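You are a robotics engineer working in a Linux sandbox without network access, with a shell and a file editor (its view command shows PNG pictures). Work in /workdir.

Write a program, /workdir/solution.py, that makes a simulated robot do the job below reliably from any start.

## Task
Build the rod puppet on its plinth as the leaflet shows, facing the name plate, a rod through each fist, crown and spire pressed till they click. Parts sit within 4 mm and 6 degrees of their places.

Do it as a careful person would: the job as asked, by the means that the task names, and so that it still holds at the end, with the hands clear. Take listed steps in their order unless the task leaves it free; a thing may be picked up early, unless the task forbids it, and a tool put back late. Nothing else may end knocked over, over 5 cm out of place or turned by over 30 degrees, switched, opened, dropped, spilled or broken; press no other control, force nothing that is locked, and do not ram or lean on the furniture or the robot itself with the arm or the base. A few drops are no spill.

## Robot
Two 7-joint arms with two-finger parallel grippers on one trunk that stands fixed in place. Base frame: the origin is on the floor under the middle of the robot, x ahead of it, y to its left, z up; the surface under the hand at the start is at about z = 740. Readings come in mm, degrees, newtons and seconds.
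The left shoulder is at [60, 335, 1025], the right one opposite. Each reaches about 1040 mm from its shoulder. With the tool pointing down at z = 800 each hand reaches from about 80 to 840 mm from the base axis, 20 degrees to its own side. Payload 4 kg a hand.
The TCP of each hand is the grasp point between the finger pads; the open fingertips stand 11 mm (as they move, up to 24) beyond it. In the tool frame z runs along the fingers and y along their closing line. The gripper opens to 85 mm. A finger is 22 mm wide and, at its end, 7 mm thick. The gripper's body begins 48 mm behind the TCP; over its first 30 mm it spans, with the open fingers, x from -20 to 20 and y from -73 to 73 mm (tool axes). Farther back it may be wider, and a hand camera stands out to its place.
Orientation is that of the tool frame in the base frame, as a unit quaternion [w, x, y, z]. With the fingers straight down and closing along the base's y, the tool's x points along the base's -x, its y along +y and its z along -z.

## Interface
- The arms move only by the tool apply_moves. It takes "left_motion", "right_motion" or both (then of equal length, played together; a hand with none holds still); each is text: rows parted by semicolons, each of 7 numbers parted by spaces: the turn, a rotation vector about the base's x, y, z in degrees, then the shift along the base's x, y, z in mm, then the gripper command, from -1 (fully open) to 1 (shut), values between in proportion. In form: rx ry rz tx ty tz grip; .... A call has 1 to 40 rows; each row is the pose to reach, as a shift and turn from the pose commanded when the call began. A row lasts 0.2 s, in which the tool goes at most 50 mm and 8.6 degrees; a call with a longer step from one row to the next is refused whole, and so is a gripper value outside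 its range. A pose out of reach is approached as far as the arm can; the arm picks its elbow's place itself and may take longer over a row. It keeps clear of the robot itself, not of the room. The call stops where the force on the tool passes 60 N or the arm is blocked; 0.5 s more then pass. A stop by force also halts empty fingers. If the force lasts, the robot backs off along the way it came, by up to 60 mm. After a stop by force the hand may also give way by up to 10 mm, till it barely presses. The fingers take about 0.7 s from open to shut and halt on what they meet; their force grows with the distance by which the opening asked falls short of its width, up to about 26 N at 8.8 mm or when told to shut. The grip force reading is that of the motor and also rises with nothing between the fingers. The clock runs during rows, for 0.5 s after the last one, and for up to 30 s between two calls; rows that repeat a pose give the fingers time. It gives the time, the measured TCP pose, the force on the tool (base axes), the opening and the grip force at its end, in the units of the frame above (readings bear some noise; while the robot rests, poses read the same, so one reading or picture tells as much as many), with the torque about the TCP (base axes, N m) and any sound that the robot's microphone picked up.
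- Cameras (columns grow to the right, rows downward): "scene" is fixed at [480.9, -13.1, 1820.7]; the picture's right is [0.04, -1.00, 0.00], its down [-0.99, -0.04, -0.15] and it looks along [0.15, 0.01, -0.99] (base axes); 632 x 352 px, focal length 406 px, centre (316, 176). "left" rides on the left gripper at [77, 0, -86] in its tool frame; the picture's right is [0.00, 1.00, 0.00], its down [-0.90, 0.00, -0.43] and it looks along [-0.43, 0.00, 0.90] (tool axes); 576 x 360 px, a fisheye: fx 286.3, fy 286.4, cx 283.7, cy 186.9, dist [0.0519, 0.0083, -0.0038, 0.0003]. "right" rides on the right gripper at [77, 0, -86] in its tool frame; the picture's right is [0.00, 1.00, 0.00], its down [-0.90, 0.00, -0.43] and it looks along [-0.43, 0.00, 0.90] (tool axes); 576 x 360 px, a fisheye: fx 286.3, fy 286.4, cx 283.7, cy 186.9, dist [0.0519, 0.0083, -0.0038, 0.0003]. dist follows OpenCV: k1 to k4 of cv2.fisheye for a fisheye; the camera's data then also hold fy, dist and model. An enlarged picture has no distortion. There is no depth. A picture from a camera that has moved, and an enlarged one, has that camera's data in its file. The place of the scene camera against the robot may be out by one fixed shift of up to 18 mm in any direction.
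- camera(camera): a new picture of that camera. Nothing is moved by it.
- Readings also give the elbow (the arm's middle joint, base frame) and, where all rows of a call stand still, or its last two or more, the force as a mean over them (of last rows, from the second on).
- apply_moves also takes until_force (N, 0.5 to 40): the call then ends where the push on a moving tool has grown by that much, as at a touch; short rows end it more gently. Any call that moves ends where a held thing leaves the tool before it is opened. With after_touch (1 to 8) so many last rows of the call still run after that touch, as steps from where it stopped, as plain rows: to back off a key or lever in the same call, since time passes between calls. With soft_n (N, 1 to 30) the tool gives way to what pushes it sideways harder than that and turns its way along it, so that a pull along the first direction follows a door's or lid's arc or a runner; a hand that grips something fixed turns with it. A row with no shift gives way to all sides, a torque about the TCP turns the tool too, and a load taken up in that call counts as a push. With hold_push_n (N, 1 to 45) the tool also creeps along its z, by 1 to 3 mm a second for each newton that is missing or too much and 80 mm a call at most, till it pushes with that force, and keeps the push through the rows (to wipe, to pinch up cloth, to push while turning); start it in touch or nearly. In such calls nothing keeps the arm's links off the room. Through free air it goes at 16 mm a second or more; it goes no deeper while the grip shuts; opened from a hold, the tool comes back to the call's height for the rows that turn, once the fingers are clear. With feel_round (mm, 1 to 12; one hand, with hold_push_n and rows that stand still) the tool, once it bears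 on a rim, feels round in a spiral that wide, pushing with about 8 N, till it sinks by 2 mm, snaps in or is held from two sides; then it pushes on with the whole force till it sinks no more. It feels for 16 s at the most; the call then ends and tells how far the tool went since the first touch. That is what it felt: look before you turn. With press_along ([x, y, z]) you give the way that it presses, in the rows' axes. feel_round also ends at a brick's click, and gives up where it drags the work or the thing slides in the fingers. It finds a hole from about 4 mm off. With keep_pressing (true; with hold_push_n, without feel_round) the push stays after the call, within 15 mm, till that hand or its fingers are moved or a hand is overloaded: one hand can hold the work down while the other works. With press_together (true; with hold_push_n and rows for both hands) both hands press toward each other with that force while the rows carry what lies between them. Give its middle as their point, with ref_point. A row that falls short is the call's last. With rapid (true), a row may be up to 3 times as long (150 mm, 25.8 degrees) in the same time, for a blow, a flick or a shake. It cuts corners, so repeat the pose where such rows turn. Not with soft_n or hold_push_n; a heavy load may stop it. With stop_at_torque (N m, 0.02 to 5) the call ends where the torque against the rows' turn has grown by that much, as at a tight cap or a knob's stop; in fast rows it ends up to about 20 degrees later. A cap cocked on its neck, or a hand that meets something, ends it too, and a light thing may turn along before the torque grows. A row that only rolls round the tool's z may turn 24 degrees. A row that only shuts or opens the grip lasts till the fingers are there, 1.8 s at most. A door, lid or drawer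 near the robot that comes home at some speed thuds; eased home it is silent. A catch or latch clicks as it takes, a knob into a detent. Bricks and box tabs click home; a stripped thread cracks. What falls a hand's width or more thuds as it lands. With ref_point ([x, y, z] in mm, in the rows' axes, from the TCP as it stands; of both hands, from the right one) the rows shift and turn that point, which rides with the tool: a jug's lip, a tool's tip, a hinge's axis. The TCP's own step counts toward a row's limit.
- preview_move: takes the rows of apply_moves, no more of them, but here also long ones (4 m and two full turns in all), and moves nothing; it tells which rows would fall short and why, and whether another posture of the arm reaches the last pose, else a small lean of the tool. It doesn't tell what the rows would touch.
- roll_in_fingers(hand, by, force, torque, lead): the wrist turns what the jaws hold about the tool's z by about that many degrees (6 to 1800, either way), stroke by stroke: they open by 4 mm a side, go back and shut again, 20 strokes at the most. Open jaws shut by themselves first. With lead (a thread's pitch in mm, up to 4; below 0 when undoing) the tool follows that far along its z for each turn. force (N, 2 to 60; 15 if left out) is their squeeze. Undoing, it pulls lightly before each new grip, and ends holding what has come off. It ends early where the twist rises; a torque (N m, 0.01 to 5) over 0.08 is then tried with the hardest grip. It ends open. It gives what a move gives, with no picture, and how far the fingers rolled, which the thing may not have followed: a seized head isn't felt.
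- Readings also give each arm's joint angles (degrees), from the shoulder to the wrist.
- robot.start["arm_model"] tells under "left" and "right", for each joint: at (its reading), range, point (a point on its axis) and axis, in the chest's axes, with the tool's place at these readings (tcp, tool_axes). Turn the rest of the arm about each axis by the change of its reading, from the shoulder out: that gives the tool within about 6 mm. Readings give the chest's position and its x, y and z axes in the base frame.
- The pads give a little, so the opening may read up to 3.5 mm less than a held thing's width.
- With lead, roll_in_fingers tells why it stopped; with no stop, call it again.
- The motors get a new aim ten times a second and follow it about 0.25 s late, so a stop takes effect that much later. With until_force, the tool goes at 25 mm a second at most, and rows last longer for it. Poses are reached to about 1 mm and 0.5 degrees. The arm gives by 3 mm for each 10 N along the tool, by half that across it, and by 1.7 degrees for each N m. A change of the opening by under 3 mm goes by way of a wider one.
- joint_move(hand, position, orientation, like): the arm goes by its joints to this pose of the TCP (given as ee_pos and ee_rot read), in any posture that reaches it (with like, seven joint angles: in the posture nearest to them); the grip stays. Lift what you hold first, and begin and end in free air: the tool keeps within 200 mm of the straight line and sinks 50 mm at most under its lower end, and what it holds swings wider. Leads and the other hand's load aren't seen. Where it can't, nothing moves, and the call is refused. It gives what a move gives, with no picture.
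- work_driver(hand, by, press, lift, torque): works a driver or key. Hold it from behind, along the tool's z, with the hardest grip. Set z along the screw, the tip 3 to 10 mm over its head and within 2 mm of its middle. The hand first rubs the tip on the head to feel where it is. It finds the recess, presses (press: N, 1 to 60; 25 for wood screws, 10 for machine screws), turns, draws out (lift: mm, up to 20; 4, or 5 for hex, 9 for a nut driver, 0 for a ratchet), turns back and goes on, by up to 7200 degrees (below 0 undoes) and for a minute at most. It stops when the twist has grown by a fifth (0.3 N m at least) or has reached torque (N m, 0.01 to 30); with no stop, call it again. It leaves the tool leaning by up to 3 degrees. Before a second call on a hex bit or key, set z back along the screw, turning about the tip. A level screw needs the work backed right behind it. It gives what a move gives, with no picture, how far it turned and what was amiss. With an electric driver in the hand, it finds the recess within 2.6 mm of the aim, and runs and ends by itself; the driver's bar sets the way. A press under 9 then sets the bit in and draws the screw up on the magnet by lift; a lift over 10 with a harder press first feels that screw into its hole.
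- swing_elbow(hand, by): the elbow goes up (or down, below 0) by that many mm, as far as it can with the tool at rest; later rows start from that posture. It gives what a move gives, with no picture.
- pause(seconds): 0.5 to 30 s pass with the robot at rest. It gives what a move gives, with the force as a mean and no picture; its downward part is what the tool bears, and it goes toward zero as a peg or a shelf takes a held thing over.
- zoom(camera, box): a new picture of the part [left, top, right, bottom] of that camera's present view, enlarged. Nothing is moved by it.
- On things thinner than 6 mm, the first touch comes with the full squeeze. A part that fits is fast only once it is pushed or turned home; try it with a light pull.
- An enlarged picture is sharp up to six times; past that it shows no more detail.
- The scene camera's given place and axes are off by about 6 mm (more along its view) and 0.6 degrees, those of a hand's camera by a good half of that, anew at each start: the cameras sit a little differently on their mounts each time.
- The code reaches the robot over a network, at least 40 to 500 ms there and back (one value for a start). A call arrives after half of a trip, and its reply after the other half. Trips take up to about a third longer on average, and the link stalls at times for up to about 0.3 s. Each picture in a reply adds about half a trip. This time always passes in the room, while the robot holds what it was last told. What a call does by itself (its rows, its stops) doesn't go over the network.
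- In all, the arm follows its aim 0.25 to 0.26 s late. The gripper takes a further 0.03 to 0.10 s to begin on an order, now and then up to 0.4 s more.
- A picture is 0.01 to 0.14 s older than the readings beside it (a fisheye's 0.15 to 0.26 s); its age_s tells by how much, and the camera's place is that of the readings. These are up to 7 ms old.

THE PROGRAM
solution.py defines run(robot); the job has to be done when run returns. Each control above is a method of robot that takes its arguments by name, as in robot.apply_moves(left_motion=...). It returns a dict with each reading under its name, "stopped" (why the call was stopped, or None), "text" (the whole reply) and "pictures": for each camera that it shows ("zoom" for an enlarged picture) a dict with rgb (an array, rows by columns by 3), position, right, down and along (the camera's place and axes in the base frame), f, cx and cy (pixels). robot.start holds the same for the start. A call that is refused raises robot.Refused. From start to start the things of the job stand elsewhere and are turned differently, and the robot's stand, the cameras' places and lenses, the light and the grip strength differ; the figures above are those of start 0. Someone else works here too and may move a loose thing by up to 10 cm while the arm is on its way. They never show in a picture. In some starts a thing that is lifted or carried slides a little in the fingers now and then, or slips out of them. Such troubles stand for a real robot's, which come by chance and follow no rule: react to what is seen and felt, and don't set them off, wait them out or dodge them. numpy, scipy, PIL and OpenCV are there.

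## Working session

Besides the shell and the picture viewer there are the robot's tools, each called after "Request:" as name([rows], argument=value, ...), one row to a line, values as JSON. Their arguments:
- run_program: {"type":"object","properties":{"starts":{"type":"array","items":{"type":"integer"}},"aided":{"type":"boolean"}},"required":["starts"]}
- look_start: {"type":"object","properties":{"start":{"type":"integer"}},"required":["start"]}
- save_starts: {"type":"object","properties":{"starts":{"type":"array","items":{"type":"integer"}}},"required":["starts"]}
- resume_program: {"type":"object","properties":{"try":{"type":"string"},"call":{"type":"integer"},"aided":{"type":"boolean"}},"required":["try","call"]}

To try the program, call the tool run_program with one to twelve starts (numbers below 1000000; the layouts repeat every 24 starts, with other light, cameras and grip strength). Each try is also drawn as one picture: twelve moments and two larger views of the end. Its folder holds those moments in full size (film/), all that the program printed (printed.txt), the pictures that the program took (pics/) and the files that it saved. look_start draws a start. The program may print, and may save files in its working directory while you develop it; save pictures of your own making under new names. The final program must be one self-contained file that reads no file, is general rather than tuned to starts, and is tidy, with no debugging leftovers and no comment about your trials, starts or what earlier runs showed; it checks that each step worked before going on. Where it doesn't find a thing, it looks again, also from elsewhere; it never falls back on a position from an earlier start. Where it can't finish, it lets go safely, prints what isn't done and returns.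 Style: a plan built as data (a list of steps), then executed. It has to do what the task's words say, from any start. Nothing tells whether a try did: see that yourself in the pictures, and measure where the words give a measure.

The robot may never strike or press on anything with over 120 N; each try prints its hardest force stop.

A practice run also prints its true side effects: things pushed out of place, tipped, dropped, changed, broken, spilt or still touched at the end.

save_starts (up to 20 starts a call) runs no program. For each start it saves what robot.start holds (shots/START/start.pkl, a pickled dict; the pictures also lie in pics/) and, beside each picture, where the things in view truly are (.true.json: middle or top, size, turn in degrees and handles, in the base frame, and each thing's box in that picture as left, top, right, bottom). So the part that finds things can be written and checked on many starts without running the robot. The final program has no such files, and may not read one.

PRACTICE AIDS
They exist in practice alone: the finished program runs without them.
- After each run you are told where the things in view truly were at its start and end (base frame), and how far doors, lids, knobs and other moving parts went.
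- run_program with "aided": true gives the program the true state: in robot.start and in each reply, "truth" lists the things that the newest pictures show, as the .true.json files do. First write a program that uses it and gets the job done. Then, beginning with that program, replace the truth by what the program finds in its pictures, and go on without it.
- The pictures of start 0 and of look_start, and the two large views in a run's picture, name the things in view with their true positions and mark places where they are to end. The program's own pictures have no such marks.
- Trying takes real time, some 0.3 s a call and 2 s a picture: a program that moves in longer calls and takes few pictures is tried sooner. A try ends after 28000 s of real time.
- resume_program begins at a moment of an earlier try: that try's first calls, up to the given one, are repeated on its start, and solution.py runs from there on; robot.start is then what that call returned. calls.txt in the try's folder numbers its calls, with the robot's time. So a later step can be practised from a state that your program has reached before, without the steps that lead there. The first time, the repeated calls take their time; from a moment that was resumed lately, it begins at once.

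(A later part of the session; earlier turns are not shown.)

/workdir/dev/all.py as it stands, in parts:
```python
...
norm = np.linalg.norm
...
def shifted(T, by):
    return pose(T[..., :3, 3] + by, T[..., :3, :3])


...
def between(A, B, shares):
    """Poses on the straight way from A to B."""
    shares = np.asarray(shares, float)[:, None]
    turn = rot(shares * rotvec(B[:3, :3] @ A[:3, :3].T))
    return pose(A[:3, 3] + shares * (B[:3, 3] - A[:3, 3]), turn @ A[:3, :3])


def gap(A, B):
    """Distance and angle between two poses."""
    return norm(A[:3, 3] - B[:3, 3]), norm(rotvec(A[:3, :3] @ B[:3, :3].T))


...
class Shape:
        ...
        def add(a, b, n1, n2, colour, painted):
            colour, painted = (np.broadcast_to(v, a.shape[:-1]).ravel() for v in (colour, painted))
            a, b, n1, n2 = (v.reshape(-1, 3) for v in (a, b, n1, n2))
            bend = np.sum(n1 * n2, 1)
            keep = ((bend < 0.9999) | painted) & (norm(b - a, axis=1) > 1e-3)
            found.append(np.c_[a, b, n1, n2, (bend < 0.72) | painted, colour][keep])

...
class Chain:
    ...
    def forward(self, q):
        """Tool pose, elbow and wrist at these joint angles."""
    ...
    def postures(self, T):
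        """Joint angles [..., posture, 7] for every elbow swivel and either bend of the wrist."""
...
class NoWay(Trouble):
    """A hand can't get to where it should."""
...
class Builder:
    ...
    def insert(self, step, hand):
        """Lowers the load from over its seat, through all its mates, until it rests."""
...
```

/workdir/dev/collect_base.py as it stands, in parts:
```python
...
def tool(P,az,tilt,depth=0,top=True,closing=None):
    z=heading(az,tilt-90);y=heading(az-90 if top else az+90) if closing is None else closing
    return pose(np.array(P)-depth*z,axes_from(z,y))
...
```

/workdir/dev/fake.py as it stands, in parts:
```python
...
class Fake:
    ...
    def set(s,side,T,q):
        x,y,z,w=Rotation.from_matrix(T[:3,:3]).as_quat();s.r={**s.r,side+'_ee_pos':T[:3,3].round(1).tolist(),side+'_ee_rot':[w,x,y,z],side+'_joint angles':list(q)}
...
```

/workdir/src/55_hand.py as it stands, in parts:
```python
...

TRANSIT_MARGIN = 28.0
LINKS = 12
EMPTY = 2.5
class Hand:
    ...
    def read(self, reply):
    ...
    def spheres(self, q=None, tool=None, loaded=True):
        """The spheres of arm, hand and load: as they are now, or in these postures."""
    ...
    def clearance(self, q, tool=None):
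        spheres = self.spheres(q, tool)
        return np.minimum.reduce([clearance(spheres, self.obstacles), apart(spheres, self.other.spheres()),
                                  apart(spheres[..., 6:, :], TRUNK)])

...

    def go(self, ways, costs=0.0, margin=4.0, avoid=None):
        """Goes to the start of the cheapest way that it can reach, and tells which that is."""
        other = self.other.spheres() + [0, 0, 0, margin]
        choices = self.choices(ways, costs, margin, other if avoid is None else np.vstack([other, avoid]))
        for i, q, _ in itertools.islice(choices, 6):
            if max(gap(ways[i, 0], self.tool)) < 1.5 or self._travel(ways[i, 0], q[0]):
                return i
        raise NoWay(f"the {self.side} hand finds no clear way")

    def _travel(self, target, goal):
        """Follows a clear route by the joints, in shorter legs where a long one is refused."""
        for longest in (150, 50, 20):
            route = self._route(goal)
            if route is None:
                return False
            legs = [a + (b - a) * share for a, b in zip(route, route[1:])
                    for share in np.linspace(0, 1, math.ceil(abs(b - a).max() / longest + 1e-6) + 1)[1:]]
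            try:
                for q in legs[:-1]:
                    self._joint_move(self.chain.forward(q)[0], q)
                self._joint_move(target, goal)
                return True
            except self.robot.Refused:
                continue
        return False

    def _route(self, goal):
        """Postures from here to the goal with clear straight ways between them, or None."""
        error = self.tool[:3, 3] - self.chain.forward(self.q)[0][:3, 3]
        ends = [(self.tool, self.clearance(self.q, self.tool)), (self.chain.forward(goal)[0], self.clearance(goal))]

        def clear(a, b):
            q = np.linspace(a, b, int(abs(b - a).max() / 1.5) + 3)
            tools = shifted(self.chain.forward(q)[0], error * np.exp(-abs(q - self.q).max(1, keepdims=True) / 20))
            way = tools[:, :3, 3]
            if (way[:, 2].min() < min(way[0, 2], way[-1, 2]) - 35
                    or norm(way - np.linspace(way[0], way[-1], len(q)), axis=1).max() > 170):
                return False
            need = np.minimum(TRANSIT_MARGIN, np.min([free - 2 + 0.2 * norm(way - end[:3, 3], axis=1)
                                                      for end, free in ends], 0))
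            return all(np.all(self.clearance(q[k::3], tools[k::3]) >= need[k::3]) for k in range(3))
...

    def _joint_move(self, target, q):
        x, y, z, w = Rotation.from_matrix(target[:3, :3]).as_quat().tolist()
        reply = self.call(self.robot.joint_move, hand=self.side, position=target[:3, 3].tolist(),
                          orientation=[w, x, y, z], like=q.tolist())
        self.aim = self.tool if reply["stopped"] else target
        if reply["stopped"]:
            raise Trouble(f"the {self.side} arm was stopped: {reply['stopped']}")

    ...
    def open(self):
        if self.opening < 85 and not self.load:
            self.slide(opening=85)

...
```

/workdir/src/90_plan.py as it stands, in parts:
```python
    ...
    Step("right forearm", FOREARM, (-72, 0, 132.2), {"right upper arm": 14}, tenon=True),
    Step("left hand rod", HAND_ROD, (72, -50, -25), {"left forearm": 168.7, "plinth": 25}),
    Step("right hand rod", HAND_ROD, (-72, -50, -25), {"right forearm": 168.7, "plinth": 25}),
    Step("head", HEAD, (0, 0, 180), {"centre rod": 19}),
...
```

```bash
cd /workdir; cat src/45_search.py; cat dev/t23.py dev/smoke.py dev/par.sh dev/log.sh; cat dev/fake.py
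```

```text
# ------------------------------------------------------------------------------------ finding things

UPRIGHT, ANY_WAY = np.array([1, 1, 0.05, 0.02, 0.02, 1]), np.ones(6)
DIRECTIONS = heading(137.508 * np.arange(80), np.degrees(np.arcsin(np.linspace(-0.99, 0.99, 80))))
SPOTS = np.stack(np.meshgrid(np.arange(300, 1100, 6.0), np.arange(-800, 700, 6.0), 0), -1)[:, :, 0]


@lru_cache(maxsize=None)
def aspects(shape):
    """Points on a shape and, in turns, points just off it; their colours; and how much each counts from
    each direction: the former where they show, the latter where they lie beside the outline."""
    points, normals, colours = (v[:300] for v in shape.surface)
    body, far = Body("", shape, np.eye(4)), 20 * shape.radius
    halo = points + unit(normals + unit(points - shape.centre)) * (4 + 0.05 * shape.radius)
    weight = np.mean(colours[:, None] == colours, 1) ** -0.4 * np.where(colours == WOOD, 0.3, 1)
    weights = np.zeros((len(points), 2, len(DIRECTIONS)), np.float32)
    for k, direction in enumerate(DIRECTIONS):
        lifted = points + 1.5 * shape.cell * normals
        shows = (normals @ direction > 0.25) & ~hidden(lifted, far * direction, [body], ())
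        beside = ~hidden(halo - 2 * shape.radius * direction, far * direction, [body], (), 2.5)
        weights[:, :, k] = np.c_[shows, beside] * weight[:, None] / weight.mean()
    return np.stack([points, halo], 1).reshape(-1, 3), np.repeat(colours, 2), weights.reshape(-1, len(DIRECTIONS))


@lru_cache(maxsize=None)
def rests(shape):
    """Rotations in which a shape may come to lie on a table, the likely ones more often."""
    hull, weight = ConvexHull(shape.cloud), shape.surface[0].mean(0)
    downs = Rotation.random(300, np.random.default_rng(0)).apply(Z)
    for _ in range(40):
        downs = downs[:, None] + 0.06 * np.vstack([np.zeros(3), DIRECTIONS[::6]])
        heights = (unit(downs) @ (hull.points[hull.vertices] - weight).T).max(-1)
        downs = unit(downs[np.arange(len(downs)), heights.argmin(1)])
    return rot([swing(down, -Z) for down in downs])


def showing(views, body, most=None):
    """The views that show a body, the sharpest first."""
    def sharpness(view):
        pixels = view.project(place(body.pose, body.shape.surface[0][:40]))
        seen = np.mean(sample(view.colours, pixels) > 0)
        return seen * (seen > 0.3) * view.lens["f"] / norm(body.centre - view.eye)

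    return [view for view in sorted(views, key=sharpness, reverse=True)[:most] if sharpness(view) > 0]


@dataclass(order=True)
class Find:
    """A pose for a body, with how well its edges and its colours match the pictures there."""
    quality: float = 0.0
    match: float = 0.0
    colour: float = -0.3
    pose: np.ndarray = field(default=None, compare=False)

    @property
    def sure(self):
        return self.match > 0.72 and self.quality > 0.53


class Evidence:
    """The colours in some views, less those that the known bodies account for."""

    def __init__(self, views, known, table=None):
        self.views, self.known, self.table = views, known, table
        self.maps = [view.colours_without(known) for view in views]

    def _shown(self, points):
        """For each view: the sets of points that lie near its frame, and the colours there."""
        for view, image in zip(self.views, self.maps):
            rows = np.flatnonzero(view.holds(view.project(points[:, 0]), -view.size[0] / 4))
            if len(rows):
                yield view, rows, sample(image, view.project(points[rows]))

    def votes(self, points, colour):
        """From -1 to 1, how far the views agree that the points have this colour."""
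        total, count = np.zeros((2, len(points)))
        for _, rows, shown in self._shown(points[:, None]):
            total[rows] += 2 * (shown[:, 0] & colour > 0) - 1.0 * (shown[:, 0] > 0)
            count[rows] += shown[:, 0] > 0
        return total / (count + 0.7)

    def agreement(self, shape, poses, count=120):
        """From -1 to 1, how far the views show the shape's colours at these poses, and not round them."""
        points, colours, weights = (v[:2 * count] for v in aspects(shape))
        sums = np.zeros((4, len(poses)))
        for view, rows, shown in self._shown(place(poses, points).astype(np.float32)):
            sight = place(inv(poses[rows]), view.eye) - shape.centre
            counted = weights.T[(sight @ DIRECTIONS.T).argmax(1)] * (shown > 0)
            own = counted * (shown & colours > 0)
            sums[:, rows] += [own[:, ::2].sum(1), counted[:, ::2].sum(1), own[:, 1::2].sum(1), counted[:, 1::2].sum(1)]
        return (2 * sums[0] - sums[1]) / (sums[1] + 0.15 * count) - 0.8 * (sums[2] + 0.5) / (sums[3] + 2)

    def table_sides(self):
        """The lines that bound the table top, as outward normals and offsets."""
        blue = self.votes(SPOTS.reshape(-1, 3) + Z * TABLE_Z, BLUE).reshape(SPOTS.shape[:2]) > 0.5
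        patches = ndimage.label(ndimage.binary_opening(blue, np.ones((4, 4))))[0]
        sizes = np.bincount(patches.ravel(), blue.ravel() & (patches.ravel() > 0))
        return ConvexHull(SPOTS[sizes[patches] > 0.15 * sizes.max(), :2]).equations

    def overhang(self, points):
        return np.max(points[..., :2] @ self.table[:, :2].T + self.table[:, 2], -1)

    def misfit(self, shape, poses):
        """A measure of how far the poses lie off the table, or within it or a known body."""
        points = place(poses, shape.surface[0][:30])
        depth = np.maximum(TABLE_Z - points[..., 2], -clearance(points[..., None, :], self.known, 0.0, False))
        return np.clip(depth / 3 - 1, 0, 2).mean(1) + np.clip(self.overhang(points.mean(1)) / 50, 0, None)

    def guesses(self, shape, upright):
        """Poses on the table that put the shape's most telling colour where the pictures show it."""
        rng = np.random.default_rng(0)
        spots, floors = SPOTS[self.overhang(SPOTS) < 10], [TABLE_Z] + [TABLE_Z + TRAY_HEIGHT] * (shape.cell == 1)
        points, normals, colours = shape.surface
        colour = min((c for c in np.unique(colours) if np.mean(colours == c) > 0.06),
                     key=lambda c: [bool(c & common) for common in (WOOD, WHITE, CANE, BROWN, BLACK, GOLD, RED)])
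        marks = (points - 2 * normals)[colours == colour][:500]
        if upright:
            turns = rot(Z * rng.uniform(0, 360, (1500, 1)))
        else:
            turns = np.concatenate([rot(Z * rng.uniform(0, 360, (3000, 1))) @ np.tile(rests(shape), (10, 1, 1)),
                                    Rotation.random(3000, rng).as_matrix()])
        rises = np.percentile(marks[:, 2] - shape.low[2], [30, 85]) if upright else [6, 15, 30]
        anchors = np.vstack([spots + Z * (floor + rise) for floor in floors for rise in rises])
        anchors = anchors[clearance(anchors[:, None], self.known, 0.0, False) > -2]
        votes = self.votes(anchors, colour)
        anchors, votes = anchors[votes >= 0.6 * max(votes.max(), 0)], votes[votes >= 0.6 * max(votes.max(), 0)]
        if not len(anchors):
            return np.zeros((0, 4, 4))
        cell, crowd = np.unique(anchors[:, :2] // 40, axis=0, return_inverse=True, return_counts=True)[1:]
        chance = (votes + 0.01) ** 2 / np.sqrt(crowd[cell.ravel()])
        anchors = anchors[rng.choice(len(anchors), len(turns), p=chance / chance.sum())]
        poses = pose(anchors - np.einsum("nij,nj->ni", turns, marks[rng.integers(len(marks), size=len(turns))]), turns)
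        if upright:
            levels = np.array(floors) - shape.low[2]
            poses[:, 2, 3] = levels[abs(poses[:, 2, 3:] - levels).argmin(1)]
        return poses

    def climb(self, shape, poses, freedom, reach=1.0):
        """The few distinct poses, bred from these, that agree best with the colours."""
        if not len(poses):
            return poses
        rng = np.random.default_rng(0)
        scale = reach * freedom * np.repeat([3 + 0.1 * shape.radius, 14], 3)
        for count, keep, jitter in ((25, 50, 1), (45, 30, 0.7), (70, 16, 0.45), (100, 8, 0.25), (160, 3, 0)):
            order = np.argsort(self.misfit(shape, poses) - self.agreement(shape, poses, count))[:600]
            marks, best = place(poses[order], shape.landmarks), []
            while len(order) and len(best) < keep:
                best.append(order[0])
                far = norm(marks - marks[0], axis=-1).mean(1) > 2 + 0.15 * shape.radius
                order, marks = order[far], marks[far]
            poses = parents = poses[best]
            if jitter:
                poses = np.repeat(parents, 400 // keep, 0)
                change = rng.normal(size=(len(poses), 6)) * scale * jitter * rng.uniform(0.3, 1, (len(poses), 1))
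                centres, turn = place(poses, shape.centre), rot(change[:, 3:])
                moves = pose(centres + change[:, :3] - np.einsum("nij,nj->ni", turn, centres), turn)
                poses = np.concatenate([parents, moves @ poses])
        return poses

    def weigh(self, body, poses, root, play=0.5):
        """Fits a copy of the body from each of the poses, and gives the best outcome."""
        trial, finds = Body(body.name, body.shape), [Find()]
        for trial.pose in poses:
            views = showing(self.views, trial, 5)
            if views and self.agreement(body.shape, trial.pose[None])[0] > max(f.colour for f in finds) - 0.15:
                match = fit({trial: root}, views, self.known, play)[trial].match
                colour = self.agreement(body.shape, trial.pose[None], 300)[0]
                finds.append(Find((match + colour / 2) / 1.5, match, colour, trial.pose))
        return max(finds)

    def polish(self, body, find, root, play=0.5):
        """Fits again, widely and then narrowly, for as long as that helps."""
        while find.quality and not find.sure:
            wide = self.weigh(body, [find.pose], 3 * root, play)
            again = max(wide, self.weigh(body, [wide.pose if wide.quality else find.pose], root, play))
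            if again.quality < find.quality + 0.02:
                return max(find, again)
            find = again
        return find
from fake import *
def restore(run,k):
    run=f'runs/{run}';robot=Fake(int(run.split('start')[1])%24);b=Builder(robot);sc=b.scene;st=load(f'{run}/state_{k:02}.pkl')
    for x in sc.things+[sc.unseen]: x.pose=st['poses'][x.name]
    sc.built=[b.bodies[n] for n in st['built']];sc.table=st['table'];return robot,b,sc
if __name__=='__main__':
  for run,k,side,q,look in (('017_start8',7,0,[-24,54,-12,79,-58,93,66],None),('017_start23',4,1,[-36,29,-55,75,-30,71,80],None)):
    robot,b,sc=restore(run,k);h=sc.hands[side];print(h.chain.limits.tolist())
    d=load(f'runs/{run}/looks/*.pkl');step=PLAN[k];part=b.bodies[step.name]
    import re
    g=[l for l in open(f'runs/{run}/log.txt') if 'grasp at' in l][-1];p,z,y=[np.array(x.split(),float) for x in re.findall(r'\[([^]]*)\]',g)[:3]];w=float(re.search(r'w=([0-9.]+)',g)[1])
    G=pose(p,axes_from(z,y));sc.park(h.other);T=backed(h.chain.forward(np.array(q,float))[0],[-65])[0];Q=h.chain.postures(T);q=Q[norm(Q-q,axis=1).argmin()]
    robot.set(h.side,T,q);robot.r[h.side+'_width']=w;h.load=part;h.hold=inv(G);h.read(robot.r);h.aim=h.tool
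    ways,costs=(v[0] for v in b.placings(step,h,G[None],[w]));print(costs,'now',q.round(),h.clearance(h.q,h.tool))
    for i,qq,_ in itertools.islice(h.choices(ways,costs,4,h.other.spheres()),6):
        t=time.time();r=h._route(qq[0]);print(qq[0].round(),h.clearance(qq[0]),r and len(r),round(time.time()-t,1))
# plans the whole job on a kinematic robot with perfect vision
from fake import *
import lib,traceback
n=int(sys.argv[1]);robot=Fake(n);b=Builder(robot);sc=b.scene;set_truth(sc,n)
def locate(spreads,views): return {x:Fit(1,100,np.eye(6),np.eye(6)*.1,x.centre) for x in spreads}
sc.locate=locate;sc.missed=lambda *a:[];sc.pictures=lambda *a:[]
sc.survey=lambda *a:None;sc.seek_load=lambda *a:None
Evidence.weigh=lambda s,b,P,*a:Find(1,1,1,P[0])
st=b.slide_tray
def slide(tray,T):log.append(f'TRAY {(T-tray.pose)[:2,3].round()} {rotvec(T[:3,:3]@tray.pose[:3,:3].T)[2]:.0f}');st(tray,T)
b.slide_tray=slide
for h in sc.hands: sc.park(h)
log=[]
grip=b.grip
def g(hand,part,grasp,width,*a,**k):
    robot.grip=width;log.append(f"{hand.side[0]} at{grasp[:3,3].round(0)} z{grasp[:3,2].round(1)} y{grasp[:3,1].round(1)} w{width:.0f}".replace('. ',' ').replace('  ',' '));return grip(hand,part,grasp,width,*a,**k)
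b.grip=g
lib.ATTEMPTS=3;b.check=lambda s:setattr(b.bodies[s.name],"pose",b.seat(s))
att=b.attempt
def attempt(step):
    try: att(step)
    except Trouble as e: print('   ',type(e).__name__,'>'.join(f'{f.name}:{f.lineno}' for f in traceback.extract_tb(e.__traceback__)[2:]));raise
b.attempt=attempt
only=[int(a) for a in sys.argv[2].split(',')] if len(sys.argv)>2 else range(15)
for k,step in enumerate(PLAN):
    if k>max(only): break
    if k not in only:
        [sc.park(h) for h in sc.hands if norm(h.tool[:2,3]-sc.plinth.pose[:2,3])<250];p=b.bodies[step.name];p.pose=b.seat(step);sc.built.append(p);continue
    t=time.time();t0=robot.r['time_s'];log.clear()
    try: b.carry_out(step)
    except Trouble as e:
        print('FAILED',e);p=b.bodies[step.name];p.pose=b.seat(step);sc.built.append(p)
        for h in sc.hands:h.load=None
    print(f"{n} {step.name:16} cpu {time.time()-t:3.0f} sim {robot.r['time_s']-t0:4.0f}",' | '.join(log),flush=True)
import resource;print('total',robot.r['time_s'],'cpu',time.process_time(),'mem',resource.getrusage(0).ru_maxrss//1024)
#!/bin/bash
# usage: par.sh STEPS starts...
steps=$1; shift; cd /workdir; printf '%s\n' "$@" | xargs -P2 -I{} sh -c "timeout 500 python3 dev/smoke.py {} $steps > /tmp/sm{}.txt 2>&1"; for s in "$@"; do grep -v ^total /tmp/sm$s.txt | sed 's/-0 /0 /g; s/\[ /[/g; s/  */ /g; s/\.\]/]/g'; done
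#!/bin/bash
# usage: dev/log.sh START|RUNDIR [tail lines] [width]
if [ -d "/workdir/runs/$1" ]; then d=/workdir/runs/$1; else d=$(ls -d /workdir/runs/*_start$1 | tail -1); fi
grep -v -e ' zoom' -e ' camera' $d/log.txt | sed -E 's/(joint_move +[a-z]+) \[[^]]*\] \[[^]]*\] \[[^]]*\]/\1/; s/\.0([], ])/\1/g; s/([0-9]\.[0-9][0-9])[0-9]+/\1/g; s/\{.stopped.: .the force on the tool changed by as much as was asked[^}]*\}/TOUCH/; s/apply_moves/mv/; s/joint_move/jm/; s/, /,/g; s/ +/ /g; s/\[ /[/g; s/-0 /0 /g' | tail -${2:-20} | cut -c1-${3:-200}
# kinematic stand-in for the robot, to try planning offline
from lib import *
class Fake:
    class Refused(Exception): pass
    def __init__(s,n):
        s.start=load(f'shots/{n}/start.pkl');s.r=dict(s.start);s.ch={k:Chain(s.start['arm_model'][k],np.array(s.start['chest position'])) for k in('left','right')};s.r.update(time_s=0,stopped=None,text='click');s.moves=0;s.grip=None
    def set(s,side,T,q):
        x,y,z,w=Rotation.from_matrix(T[:3,:3]).as_quat();s.r={**s.r,side+'_ee_pos':T[:3,3].round(1).tolist(),side+'_ee_rot':[w,x,y,z],side+'_joint angles':list(q)}
    def joint_move(s,hand,position,orientation,like):
        w,x,y,z=orientation;s.r['time_s']+=1+abs(np.array(like)-s.r[hand+'_joint angles']).max()/18;s.moves+=1
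        s.set(hand,pose(position,Rotation.from_quat([x,y,z,w]).as_matrix()),like);return s.r
    def pause(s,seconds):s.r['time_s']+=seconds;return s.r
    def camera(s,camera):return s.r
    def zoom(s,camera,box):return {**s.r,'pictures':{'zoom':s.start['pictures'][camera]}}
    def apply_moves(s,**k):
        side=next(a[:-7] for a in k if a.endswith('motion'));rows=k[side+'_motion'].split(';');r=np.array(rows[-1].split(),float)
        w,x,y,z=s.r[side+'_ee_rot'];T=pose(np.array(s.r[side+'_ee_pos'])+r[3:6],rot(r[:3])@Rotation.from_quat([x,y,z,w]).as_matrix())
        Q=s.ch[side].postures(T);q=Q[norm(Q-s.r[side+'_joint angles'],axis=1).argmin()];s.set(side,T,q);s.r['time_s']+=.2*len(rows)+.5
        o=42.5*(1-r[6]);s.r[side+'_width']=o if o>0 else (s.r[side+'_width'] if s.shut(side) else s.grip);s.r[side+'_shut']=o==0
        return s.r
    def shut(s,side): return s.r.get(side+'_shut')
def truth_of(n):
    seen={}
    for f in glob.glob(f'shots/{n}/pics/*.true.json'):
        for x in json.load(open(f))['things']: seen[x['name']+str(x['centre'])]=x
    return list(seen.values())
def set_truth(scene,n):
    T=truth_of(n);rng=np.random.default_rng(n)
    for x in T:
        if x['name'] not in NAMES: continue
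        t=true_body(x);b=next(b for b in scene.things if b.shape is t.shape and b.pose is None)
        if x['tilt']>10:
            R=rot(Z*x['yaw'])@rests(t.shape)[rng.integers(300)];p=np.array(x['centre'])-R@t.shape.centre
            p[2]=(740 if x['foot_top_z'][0]<752 else 760)-(t.shape.cloud@R[2]).min();t.pose=pose(p,R)
        b.pose=t.pose
    a,b=true_trays(T);scene.trays[1].pose,scene.trays[0].pose=a.pose,b.pose
    scene.leaflet.pose=load('runs/015_start9/scene.pkl')['leaflet'] if 0 else LEAF
    scene.unseen.pose=None
    scene.table=ConvexHull(np.array([[420,-560],[1100,-660],[1200,480],[520,600.]])).equations
LEAF=pose([909,-59,740],rot(Z*-99))
```

```bash
cd /workdir; cat dev/lib.py dev/replay.py dev/v.py dev/hist.py; cat dev/dev.json; ls runs/017_start9 | head -40; grep -n "=====" runs/017_start9/log.txt
```

```text
import os;os.environ["OMP_NUM_THREADS"]=os.environ["OPENBLAS_NUM_THREADS"]="1"
import glob,pickle,time,sys,json
sys.path.insert(0,'/workdir/dev')
from tile import tile
exec(compile(''.join(open(f).read() for f in sorted(glob.glob('/workdir/src/*.py'))),'/workdir/dev/all.py','exec'))
open('/workdir/dev/all.py','w').write(''.join(open(f).read() for f in sorted(glob.glob('/workdir/src/*.py'))))
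def load(f): return pickle.load(open(sorted(glob.glob(f))[-1],'rb'))
def overlay(view,bodies,others=(),s=1,rot180=False,crop=None):
    im=cv2.resize(view.rgb,None,fx=s,fy=s,interpolation=cv2.INTER_CUBIC)
    for b in bodies:
        P=outline(b,view,[*bodies,*others],count=300)[0]
        if not len(P): continue
        for u,v in (view.project(P)+.5)*s-.5:
            if 0<=u<im.shape[1] and 0<=v<im.shape[0]: cv2.circle(im,(int(u*16),int(v*16)),14,(0,255,255),-1,cv2.LINE_AA,4)
    return np.ascontiguousarray(im[::-1,::-1]) if rot180 else im
class Cam0:
    def __init__(s,name,c=np.eye(4)): s.name=name;s.correction=c;s.hand=name!='scene'
def unpack(d,cams=None):
    p=dict(d['picture']);p['rgb']=cv2.imdecode(p['rgb'],1)
    c=cams[d['camera']] if cams else Cam0(d['camera'],d['correction'])
    v=View(p,c,d['screens'].astype(float));v.tag=d.get('tag');v.truth=d.get('truth');v.d=d;return v
def survey(s):
    cams={n:Cam0(n) for n in('left','right','scene')}
    V=[unpack(d,cams) for d in load(f'runs/*_start{s}/survey.pkl')['views']]
    for c in cams.values(): Camera.balance(c,V)
    return V,cams

NAMES={'puppet plinth':'PLINTH','centre rod':'CENTRE_ROD','carved skirt':'SKIRT','carved belt':'BELT','painted torso':'TORSO','gilt back wing':'WING','gilt collar':'COLLAR','white-faced head':'HEAD','upper arm':'UPPER_ARM','forearm':'FOREARM','hand rod':'HAND_ROD','gilt crown':'CROWN','crown spire':'SPIRE'}
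def true_list(V):
    seen={}
    for v in V:
        for x in v.truth or []:
            if x['name'] in NAMES: seen[x['name']+str(x['centre'])]=x
    return list(seen.values())
def true_body(x):
    S=globals()[NAMES[x['name']]];R=rot(Z*(x['yaw']+(0 if x['name']=='upper armX' else 0)))
    return Body(x['name'],S,pose(np.array(x['centre'])-R@S.centre,R))
SURV=[0,3,9,10,12,14,15,17,19]
np.set_printoptions(suppress=True,linewidth=200,precision=2)
def whiskers(view,bodies,others=(),s=2,gain=10,size=None,rot180=False,gam=.75):
    """residuals drawn gain times too long"""
    im=cv2.resize((255*(view.rgb/255.)**gam).astype('u1'),None,fx=s,fy=s,interpolation=cv2.INTER_CUBIC);allp=[]
    for b in bodies:
        p=Probe(b,view,[*bodies,*others],1.5)
        if not len(p.points): continue
        o,t=p.peaks(.6);allp.append(p.pixels)
        for a,c,w in list(zip((p.pixels+.5)*s-.5,p.across*o[:,None]*s*gain,t))[::2]:
            A=tuple((a*16).astype(int).tolist())
            if w>.3 and gain: cv2.line(im,A,tuple(((a+c)*16).astype(int).tolist()),(255,0,255),1,cv2.LINE_AA,4)
            cv2.circle(im,A,16,(0,255,255) if w>.3 else (255,0,0),-1,cv2.LINE_AA,4)
    if allp:
        q=np.vstack(allp)*s;m=(q.min(0)+q.max(0))/2;h=max(q.max(0)-q.min(0))/2*1.15+6
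        im=cv2.getRectSubPix(im,(int(2*h),int(2*h)),tuple(m.tolist()))
    if size: im=cv2.resize(im,(size,size),interpolation=cv2.INTER_AREA)
    return np.ascontiguousarray(im[::-1,::-1]) if rot180 else im
def survey2(s):
    V,cams=survey(s);d=pickle.load(open('/workdir/dev/survey_poses.pkl','rb'))[s]
    for n,c in cams.items(): c.correction=d['cams'][n]
    for v in V: v.pose=v.given@v.camera.correction
    return V,cams,[Body(n,globals()[NAMES[n]],T) for n,T in d['bodies']]
from scipy.optimize import least_squares
def triangulate(views,pix,x0=(800,0,800)):
    return least_squares(lambda P:np.concatenate([v.project(P)-np.array(p) for v,p in zip(views,pix)]),np.array(x0,float)).x
def true_trays(T):
    g=lambda n:[x for x in T if x['name']==n]
    r=g('centre rod')[0];R=rot(Z*r['yaw']);a=Body('body tray',BODY_TRAY,pose(np.r_[r['centre'][:2],740]-R@[85,42,0],R))
    h=g('hand rod');R=rot(Z*h[0]['yaw']);c=np.mean([x['centre'][:2] for x in h],0)
    return [a,Body('limb tray',LIMB_TRAY,pose(np.r_[c,740]-R@[-52.5,62,0],R))]

def label_image(c):
    col={BLUE:(0,90,255),WOOD:(255,170,110),RED:(255,0,0),GOLD:(255,255,0),GREEN:(0,200,0),WHITE:(255,255,255),BLACK:(20,20,20),BROWN:(120,50,0),CANE:(255,0,255)}
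    im=np.zeros(c.shape+(3,));n=np.zeros(c.shape+(1,))
    for k,v in col.items(): m=c&k>0;im[m]+=v;n[m]+=1
    im=im/np.maximum(n,1);im[n[...,0]==0]=(0,255,255);im[c==0]=128;return im.astype('u1')
def rundir(s): return sorted(glob.glob(f'/workdir/runs/*_start{s}'))[-1]
SHAPES={**{s.name:s.shape for s in PLAN},'plinth':PLINTH,'leaflet':LEAFLET,'limb tray':LIMB_TRAY,'body tray':BODY_TRAY}
def scene_cams(run):
    """cameras with colour tables from the recorded survey"""
    cams={n:Cam0(n) for n in('left','right')};V=[unpack(d,cams) for vs in pickle.load(open(run+'/visits.pkl','rb'))['visits'] for d in vs]
    for c in cams.values(): Camera.balance(c,V)
    return cams,V
def get_look(run,n,cams):
    d=pickle.load(open(f'{run}/looks/{n:03}.pkl','rb'))
    for v in d['views']: cams[v['camera']].correction=v['correction']
    V=[unpack(v,cams) for v in d['views']];B={k:Body(k,SHAPES[k],T) for k,T in d['before'].items()}
    return V,B,d
def rectify(view,T,u=X,v=Z,o=(0,0,0),box=(-50,50,-16,96),k=7,grid=10,body=None,gam=.8):
    """the view on a plane of a frame, with a mm grid"""
    a,b=np.meshgrid(np.arange(box[0],box[1],1/k),np.arange(box[3],box[2],-1/k));P=place(T,(np.array(o)+a[...,None]*u+b[...,None]*v).reshape(-1,3))
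    im=cv2.remap((255*(view.rgb/255.)**gam).astype('u1'),view.project(P).reshape(*a.shape,2).astype('f4'),None,cv2.INTER_CUBIC);g=im.copy()
    for x in range(-300,300,grid):
        c=int((x-box[0])*k);cv2.line(g,(c,0),(c,9999),(255,255,255),1);cv2.putText(im,str(x),(c+2,12),0,.4,(255,0,255))
        c=int((box[3]-x)*k);cv2.line(g,(0,c),(9999,c),(255,255,255),1);cv2.putText(im,str(x),(2,c-2),0,.4,(255,0,255))
    im=cv2.addWeighted(im,.75,g,.25,0)
    if body is not None:
        P=outline(body,view,[body])[0];e=place(inv(T),view.eye)-o;P=place(inv(T),P)-o;n=np.cross(u,v);P=e+(P-e)*((e@n)/((e-P)@n))[:,None]
        for x,y in zip((P@u-box[0])*k,(box[3]-P@v)*k): cv2.circle(im,(int(x*16),int(y*16)),16,(0,255,255),-1,cv2.LINE_AA,4)
    return im
# replays a recorded survey offline: replay.py RUN [visits file]
from fake import *
def replay(run,name='visits.pkl',verbose=True,hook=None):
    run=f'runs/{run}' if '_' in run else rundir(run);n=int(run.split('start')[1])
    rec=pickle.load(open(f'{run}/{name}','rb'));robot=Fake(n%24)
    sc=Scene(robot,[Body(s.name,s.shape) for s in PLAN]);cams={h.side:h.camera for h in sc.hands}
    for h in sc.hands: h.go=lambda *a,**k:0;h.camera.name=h.side
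    visits=iter(rec['visits'])
    sc._pictures=lambda *a:[unpack(d,cams) for d in next(visits,[])]
    T=[x for x in truth_of(n%24) if x['name'] in NAMES];bids=[]
    def err(body,P):
        c=[x for x in T if globals()[NAMES[x['name']]] is body.shape]
        if P is None: return 999
        if not c:
            if body in sc.trays: return norm((true_trays(T)[1-sc.trays.index(body)].pose-P)[:3,3])
            return 0
        return min(norm(place(P,body.shape.centre)-x['centre']) for x in c)
    weigh=Evidence.weigh
    def spy(ev,body,poses,root,play=.5):
        f=weigh(ev,body,poses,root,play)
        if f.quality>.2: bids.append((body.name,'lying' if root[3,3]>3 else 'stand',f'{f.quality:.2f}({f.match:.2f},{f.colour:.2f})',round(err(body,f.pose)),f))
        return f
    Evidence.weigh=spy;t=time.time()
    if hook: hook(sc)
    try: sc.survey()
    except Lost as e: print(e)
    Evidence.weigh=weigh
    if verbose:
        print(run,f'{time.time()-t:.0f}s missing',[b.name for b in sc.things if b.pose is None],'errors',{b.name:round(err(b,b.pose)) for b in sc.known if err(b,b.pose)>3})
        print('  true ',*[f'{a}/{b[0]} {q}' for a,b,q,e,f in bids if e<15 and not f.sure],sep=', ')
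        print('  false',*[f'{a}/{b[0]} {q} ({e})' for a,b,q,e,f in bids if e>=15 and f.quality>.35],sep=', ')
    return sc,bids
if __name__=='__main__':
    for a in sys.argv[1:]: replay(*a.split(':'))
# usage: v.py RUN LOOK [before|after] [views]   draws a recorded look
from lib import *
def cams_of(run):
    return scene_cams(run)[0]
def draw(run,n,which='after',pick=None,size=400,out='dev/t.png',cols=4,names=None):
    run=run if '/' in run else (f'runs/{run}' if '_' in run else rundir(run))
    cams={k:Cam0(k) for k in('left','right')}
    for c in cams.values(): c.colour_table=np.full((64,64,64),1023,np.uint16)
    V,B,d=get_look(run,n,cams)
    if which=='after':
        for k,T in d.get('after',{}).items(): B[k].pose=T
    bodies=[B[k] for k in names or d.get('after',{})] if which!='none' else []
    ims=[]
    for v in (V if pick is None else [V[i] for i in pick]):
        v.rgb=(255*(v.rgb/255.)**.7).astype('u1')
        im=overlay(v,bodies,[b for b in B.values() if b not in bodies]);k=size/max(im.shape[:2]);im=cv2.resize(im,None,fx=k,fy=k,interpolation=cv2.INTER_AREA)
        if v.pose[2,1]>0: im=im[::-1,::-1]
        c=np.zeros((size,size,3),'u1');c[:im.shape[0],:im.shape[1]]=im;cv2.putText(c,v.camera.name,(4,14),0,.5,(255,0,255));ims.append(c)
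    cols=min(cols,len(ims));ims+=[ims[0]*0]*(-len(ims)%cols)
    cv2.imwrite(out,np.vstack([np.hstack(ims[i:i+cols]) for i in range(0,len(ims),cols)])[...,::-1])
if __name__=='__main__':
    a=sys.argv;draw(a[1],int(a[2]),a[3] if len(a)>3 else 'after',[int(i) for i in a[4].split(',')] if len(a)>4 else None,size=int(a[5]) if len(a)>5 else 340)
# usage: hist.py RUN name1,name2 [from] : true places of things in the recorded looks, when they change
import sys,glob,pickle
run=sys.argv[1];run=f'runs/{run}' if '_' in run else sorted(glob.glob(f'runs/*_start{run}'))[-1];last=None
for f in sorted(glob.glob(run+'/looks/*.pkl')):
    if len(sys.argv)>3 and int(f[-7:-4])<int(sys.argv[3]): continue
    t=pickle.load(open(f,'rb')).get('truth') or []
    s=' | '.join(f"{x['name'][-9:]} {[round(v) for v in x['centre']]} y{x['yaw']:.0f} t{x['tilt']}" for x in t if any(n in x['name'] for n in sys.argv[2].split(',')))
    if s!=last: print(f[-7:-4],s)
    last=s
{"attempts":3}
calls.txt
film
film.png
log.txt
looks
pics
printed.txt
solution.py
state_00.pkl
state_01.pkl
state_02.pkl
state_03.pkl
state_04.pkl
state_05.pkl
state_06.pkl
state_07.pkl
state_08.pkl
state_09.pkl
state_10.pkl
state_11.pkl
state_12.pkl
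visits.pkl
visits2.pkl
visits3.pkl
1:   # ===== 0 centre rod  call 0 sim 0 real 0 cpu 1 mem 95
146:   # ===== 1 skirt  call 123 sim 277 real 365 cpu 93 mem 426
226:   # ===== 2 belt  call 173 sim 390 real 493 cpu 132 mem 426
307:   # ===== 3 torso  call 225 sim 485 real 618 cpu 154 mem 426
388:   # ===== 4 wing  call 277 sim 585 real 734 cpu 177 mem 426
554:   # ===== 5 collar  call 388 sim 779 real 922 cpu 221 mem 426
638:   # ===== 6 left upper arm  call 444 sim 875 real 1028 cpu 245 mem 448
707:   # ===== 7 right upper arm  call 488 sim 955 real 1125 cpu 267 mem 448
927:   # ===== 8 left forearm  call 629 sim 1191 real 1478 cpu 329 mem 448
1002:   # ===== 9 right forearm  call 675 sim 1261 real 1568 cpu 345 mem 448
1067:   # ===== 10 left hand rod  call 716 sim 1323 real 1637 cpu 357 mem 448
1230:   # ===== 11 right hand rod  call 817 sim 1526 real 1917 cpu 430 mem 448
1322:   # ===== 12 head  call 879 sim 1631 real 2058 cpu 454 mem 448
1487:   # ===== end call 1012 sim 1887 real 2287 cpu 499 mem 448
```

```bash
cd /workdir; python3 - <<'E'
import re
p='src/90_plan.py';s=open(p).read()
s=s.replace('(72, -50, -25), {"left forearm": 168.7, "plinth": 25}','(72, -50, -22), {"left forearm": 165.7, "plinth": 22}').replace('(-72, -50, -25), {"right forearm": 168.7, "plinth": 25}','(-72, -50, -22), {"right forearm": 165.7, "plinth": 22}')
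open(p,'w').write(s)
p='src/55_hand.py';s=open(p).read()
a=s.index('    def go(self, ways');b=s.index('    def _joint_move')
s=s[:a]+'''    def go(self, ways, costs=0.0, margin=4.0, avoid=None):
        """Goes to the start of the cheapest way that it can reach, and tells which that is."""
        other = self.other.spheres() + [0, 0, 0, margin]
        choices = self.choices(ways, costs, margin, other if avoid is None else np.vstack([other, avoid]))
        tried = []
        for i, q, _ in itertools.islice(choices, 6):
            if max(gap(ways[i, 0], self.tool)) < 1.5 or self._travel(ways[i, 0], q[0], *WIDE_BERTH):
                return i
            tried.append((i, q))
        for i, q in tried[:3]:
            if self._travel(ways[i, 0], q[0], *NARROW_BERTH):
                return i
        raise NoWay(f"the {self.side} hand finds no clear way")

    def _travel(self, target, goal, margin, slope):
        """Follows a clear route by the joints, in shorter legs where a long one is refused."""
        for longest in (150, 50, 20):
            route = self._route(goal, margin, slope)
            if route is None:
                return False
            with contextlib.suppress(self.robot.Refused):
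                for q in [q for leg in zip(route, route[1:]) for q in self._halts(*leg, longest)][:-1]:
                    self._joint_move(self.chain.forward(q)[0], q)
                self._joint_move(target, goal)
                return True
        return False

    def _halts(self, a, b, longest):
        """Postures on the way from a to b between which the tool goes nearly straight."""
        way = self.chain.forward(np.linspace(a, b, 20))[0][:, :3, 3]
        if (abs(b - a).max() <= longest and way[:, 2].min() > min(way[0, 2], way[-1, 2]) - 35
                and norm(way - np.linspace(way[0], way[-1], 20), axis=1).max() < 170):
            return [b]
        middle = max(np.linspace(a, b, 11)[4:7], key=lambda q: min(abs(q[5]), 25))
        return self._halts(a, middle, longest) + self._halts(middle, b, longest)

    def _waypoints(self, goal, ends):
        """This posture, the goal, and clear postures near them, raised above them and scattered between."""
        nodes, rng = [self.q, goal], np.random.default_rng(0)
        for q, end in zip(nodes[:2], ends):
            backs = [shifted(end, up * Z - back * end[:3, 2]) for up in (0, 50, 120, 220) for back in (0, 50, 120)]
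            options = self.chain.postures(np.array(backs[1:]))
            nodes += list(options[np.arange(len(options)), norm(options - q, axis=-1).argmin(1)])
            for lean, bend in itertools.product((12, q[1] - 15, q[1]), (45, 70, 95)):
                nodes += [np.r_[q[0], lean, q[2], bend, wrist[4:]] for wrist in (self.q, goal)]
        scatter = rng.normal(size=(300, 7)) * rng.uniform(8, 35, (300, 1)) - rng.random((300, 1)) * [0, 25, 0, 15, 0, 0, 0]
        nodes = np.vstack([nodes, self.q + rng.random((300, 1)) * (goal - self.q) + scatter])
        usable = np.all((nodes > self.chain.limits[:, 0] + 5) & (nodes < self.chain.limits[:, 1] - 5), 1)
        usable &= (nodes[:, 1] > 8) & (nodes[:, 3] > 20) & (abs(nodes[:, 5]) > 12)
        free = np.zeros(len(nodes))
        free[usable] = self.clearance(nodes[usable])
        return nodes[(free > np.where(np.arange(len(nodes)) < len(nodes) - 300, 8, 32)) | (np.arange(len(nodes)) < 2)]

    def _route(self, goal, margin, slope):
        """Postures from here to the goal with straight ways between them, or None.  The ways are clear
        by the margin, and by less towards both ends."""
        error = self.tool[:3, 3] - self.chain.forward(self.q)[0][:3, 3]
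        ends, rooms = (self.tool, self.chain.forward(goal)[0]), (self.clearance(self.q, self.tool), self.clearance(goal))

        def clear(a, b):
            q = np.linspace(a, b, int(abs(b - a).max() / 1.5) + 3)
            tools = shifted(self.chain.forward(q)[0], error * np.exp(-abs(q - self.q).max(1, keepdims=True) / 20))
            need = np.minimum(margin, np.min([room - 2 + slope * norm((tools - end)[:, :3, 3], axis=1)
                                              for end, room in zip(ends, rooms)], 0))
            return all(np.all(self.clearance(q[k::4], tools[k::4]) >= need[k::4]) for k in (2, 0, 1, 3) if k < len(q))

        if clear(self.q, goal):
            return [self.q, goal]
        nodes = self._waypoints(goal, ends)
        change = nodes[:, None] - nodes
        costs = abs(change).max(-1) + 0.3 * norm(change, axis=-1) + 25
        costs[0, 1], checked = np.inf, set()
        for _ in range(150):
            before = dijkstra(costs, indices=0, return_predecessors=True)[1]
            if before[1] < 0:
                break
            path = [1]
            while path[0]:
                path.insert(0, before[path[0]])
            for leg in zip(path, path[1:]):
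                if leg not in checked and not clear(*nodes[list(leg)]):
                    costs[leg] = np.inf
                    costs[:, [i for i in leg if i > 1]] += 6
                    break
                checked.add(leg)
            else:
                return list(nodes[path])
        return None

'''+s[b:]
s=s.replace('TRANSIT_MARGIN = 28.0\n','WIDE_BERTH, NARROW_BERTH = (28.0, 0.2), (14.0, 0.05)\n')
open(p,'w').write(s)
E
sed -i 's/r=h._route(qq\[0\]);print(qq\[0\].round(),h.clearance(qq\[0\]),r and len(r),/r=h._route(qq[0],*WIDE_BERTH);r2=h._route(qq[0],*NARROW_BERTH);print(qq[0].round(),h.clearance(qq[0]),r and len(r),r2 and len(r2),/' dev/t23.py; python3 dev/t23.py
```

```text
[[-175.0, 175.0], [-126.0, 126.0], [-175.0, 175.0], [2.0, 145.0], [-175.0, 175.0], [-117.0, 117.0], [-175.0, 175.0]]
[0.02] now [-19.  53. -13.  85. -62.  86.  69.] 40.0
[ -9.  63. -33. 109.  30. -65. -71.] 14.584296745971415 4 3 8.7
[-14.  68. -43. 109.  30. -60. -62.] 14.584296745971493 3 3 6.3
[[-175.0, 175.0], [-126.0, 126.0], [-175.0, 175.0], [2.0, 145.0], [-175.0, 175.0], [-117.0, 117.0], [-175.0, 175.0]]
[0.02] now [-30.  31. -54.  80. -29.  61.  80.] 40.0
[-17.  57. -36.  55. -33.  64.  92.] 16.472212917630667 3 3 0.5
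[-13.  55. -24.  55. -44.  68.  96.] 16.472212917630966 3 3 0.3
```

```bash
cd /workdir; timeout 550 python3 dev/replay.py 017_start2 017_start11 017_start0 2>&1 | cut -c1-600
```

```text
runs/017_start2 55s missing [] errors {'wing': 3}
  true , wing/s 0.48(0.76,-0.08), wing/s 0.50(0.78,-0.06), wing/s 0.43(0.66,-0.04), wing/l 0.50(0.78,-0.05), wing/l 0.50(0.78,-0.05), wing/l 0.50(0.78,-0.05)
  false
runs/017_start11 60s missing [] errors {}
  true , leaflet/s 0.58(0.56,0.60), leaflet/s 0.56(0.59,0.50), leaflet/s 0.55(0.57,0.50), limb tray/s 0.53(0.50,0.58), limb tray/s 0.53(0.50,0.58), limb tray/s 0.53(0.50,0.58), limb tray/s 0.53(0.50,0.58), limb tray/s 0.61(0.71,0.42), wing/s 0.53(0.76,0.07), right upper arm/s 0.54(0.72,0.20), wing/s 0.48(0.69,0.06), right upper arm/s 0.54(0.72,0.20), right upper arm/s 0.49(0.69,0.09), crown/s 0.58(0.71,0.33), crown/l 0.42(0.46,0.35), crown/l 0.42(0.46,0.35), crown/l 0.41(0.46,0.32), belt/s 0.69(0.71,0.66), belt/l 0.69(0.71,0.63)
  false, right upper arm/l 0.42(0.32,0.61) (253), right upper arm/l 0.45(0.32,0.70) (250), right upper arm/l 0.45(0.32,0.69) (249), right upper arm/l 0.43(0.33,0.64) (247), right upper arm/l 0.44(0.35,0.61) (245)
runs/017_start0 44s missing [] errors {}
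  true 
  false
```

```bash
cd /workdir; for r in 017_start9 017_start8 017_start23; do echo $r; awk '/=====/{printf "\n%s %s %s: ", $3,$4,$5} /doubt/{printf "%s ", $3} /> watch/{printf "W "} /> enter/{printf "E "} /!!/{printf "!! "} /hand_over/{printf "HO "}' runs/$r/log.txt; echo; done; sed -n 707,760p runs/017_start9/log.txt | grep -e look -e grasp | cut -c1-200; tail -5 runs/017_start9/printed.txt
```

```text
017_start9

0 centre rod: W W E 0.26 0.24 
1 skirt call: W W E 2.77 1.84 W 0.14 
2 belt call: W W E 2.10 1.32 W 0.17 
3 torso call: W W E 2.84 1.77 W 0.17 
4 wing call: !! W W W E 0.46 0.31 0.32 0.32 W 0.12 W 
5 collar call: W W E 1.53 2.17 W 0.37 
6 left upper: W W E 0.23 0.19 
7 right upper: W HO HO W E 0.43 0.50 0.40 0.43 0.53 0.49 W 0.40 0.59 !! W E 0.45 0.55 W 0.23 
8 left forearm: W W E 0.28 0.50 W 0.50 
9 right forearm: W W E 0.25 0.32 
10 left hand: W W E 0.15 0.11 E 0.12 0.16 !! W E 0.15 0.11 E 0.11 0.16 
11 right hand: W W E 0.16 0.13 E 0.11 
12 head call: W W E !! W E !! HO !! HO 
end call 1012: 
017_start8

0 centre rod: W W E 0.24 0.28 
1 skirt call: W W E 2.80 1.84 W 0.12 
2 belt call: W W E 2.10 1.33 W 0.18 
3 torso call: W W E 1.01 1.14 W 1.09 2.03 W 1.39 
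4 wing call: !! W W W E 0.39 0.33 W 
5 collar call: W W E 1.02 2.21 W 2.13 
6 left upper: W W E 0.32 0.31 
7 right upper: W HO HO W !! W !! W !! !! 
end call 519: 
017_start23

0 centre rod: W W E 0.23 0.22 
1 skirt call: W W E 2.03 2.18 W 0.17 
2 belt call: W W E 1.63 1.31 W 0.25 
3 torso call: W W E 0.63 1.21 W 0.23 
4 wing call: W HO HO W !! W !! W !! !! 
end call 315: 
   # look 38: right upper arm m=0.90 L=535 d=[-1.7  0.5 -0.6] r=[ 2.1 -0.9  1.1] E=[-0.5  0.7  2.4] yaw+1 tilt 3/3
   # grasp at [ 30.   0. -10.] z=[-0.26 -0.   -0.97] y=[-0. -1.  0.] w=15.4; world z=[ 0.12  0.29 -0.95]
   # look 39: right upper arm m=0.75 L=301 d=[2.2 0.7 0.4] r=[ 3.3  0.3 -2.2] E=[0.9 0.6 1.1] yaw+0 tilt 40/40
   # grasp at [ 58.  13. -38.] z=[-0.5  -0.87  0.  ] y=[0. 0. 1.] w=15.0; world z=[-0.19 -0.83 -0.53]
left hand rod: the left hand rod sticks above its seat
head: the centre rod can't be made out
head: the centre rod can't be made out
head: neither hand can fit the head as it is held
Stopped, as the head couldn't be fitted.  Not done: head, crown, spire
```

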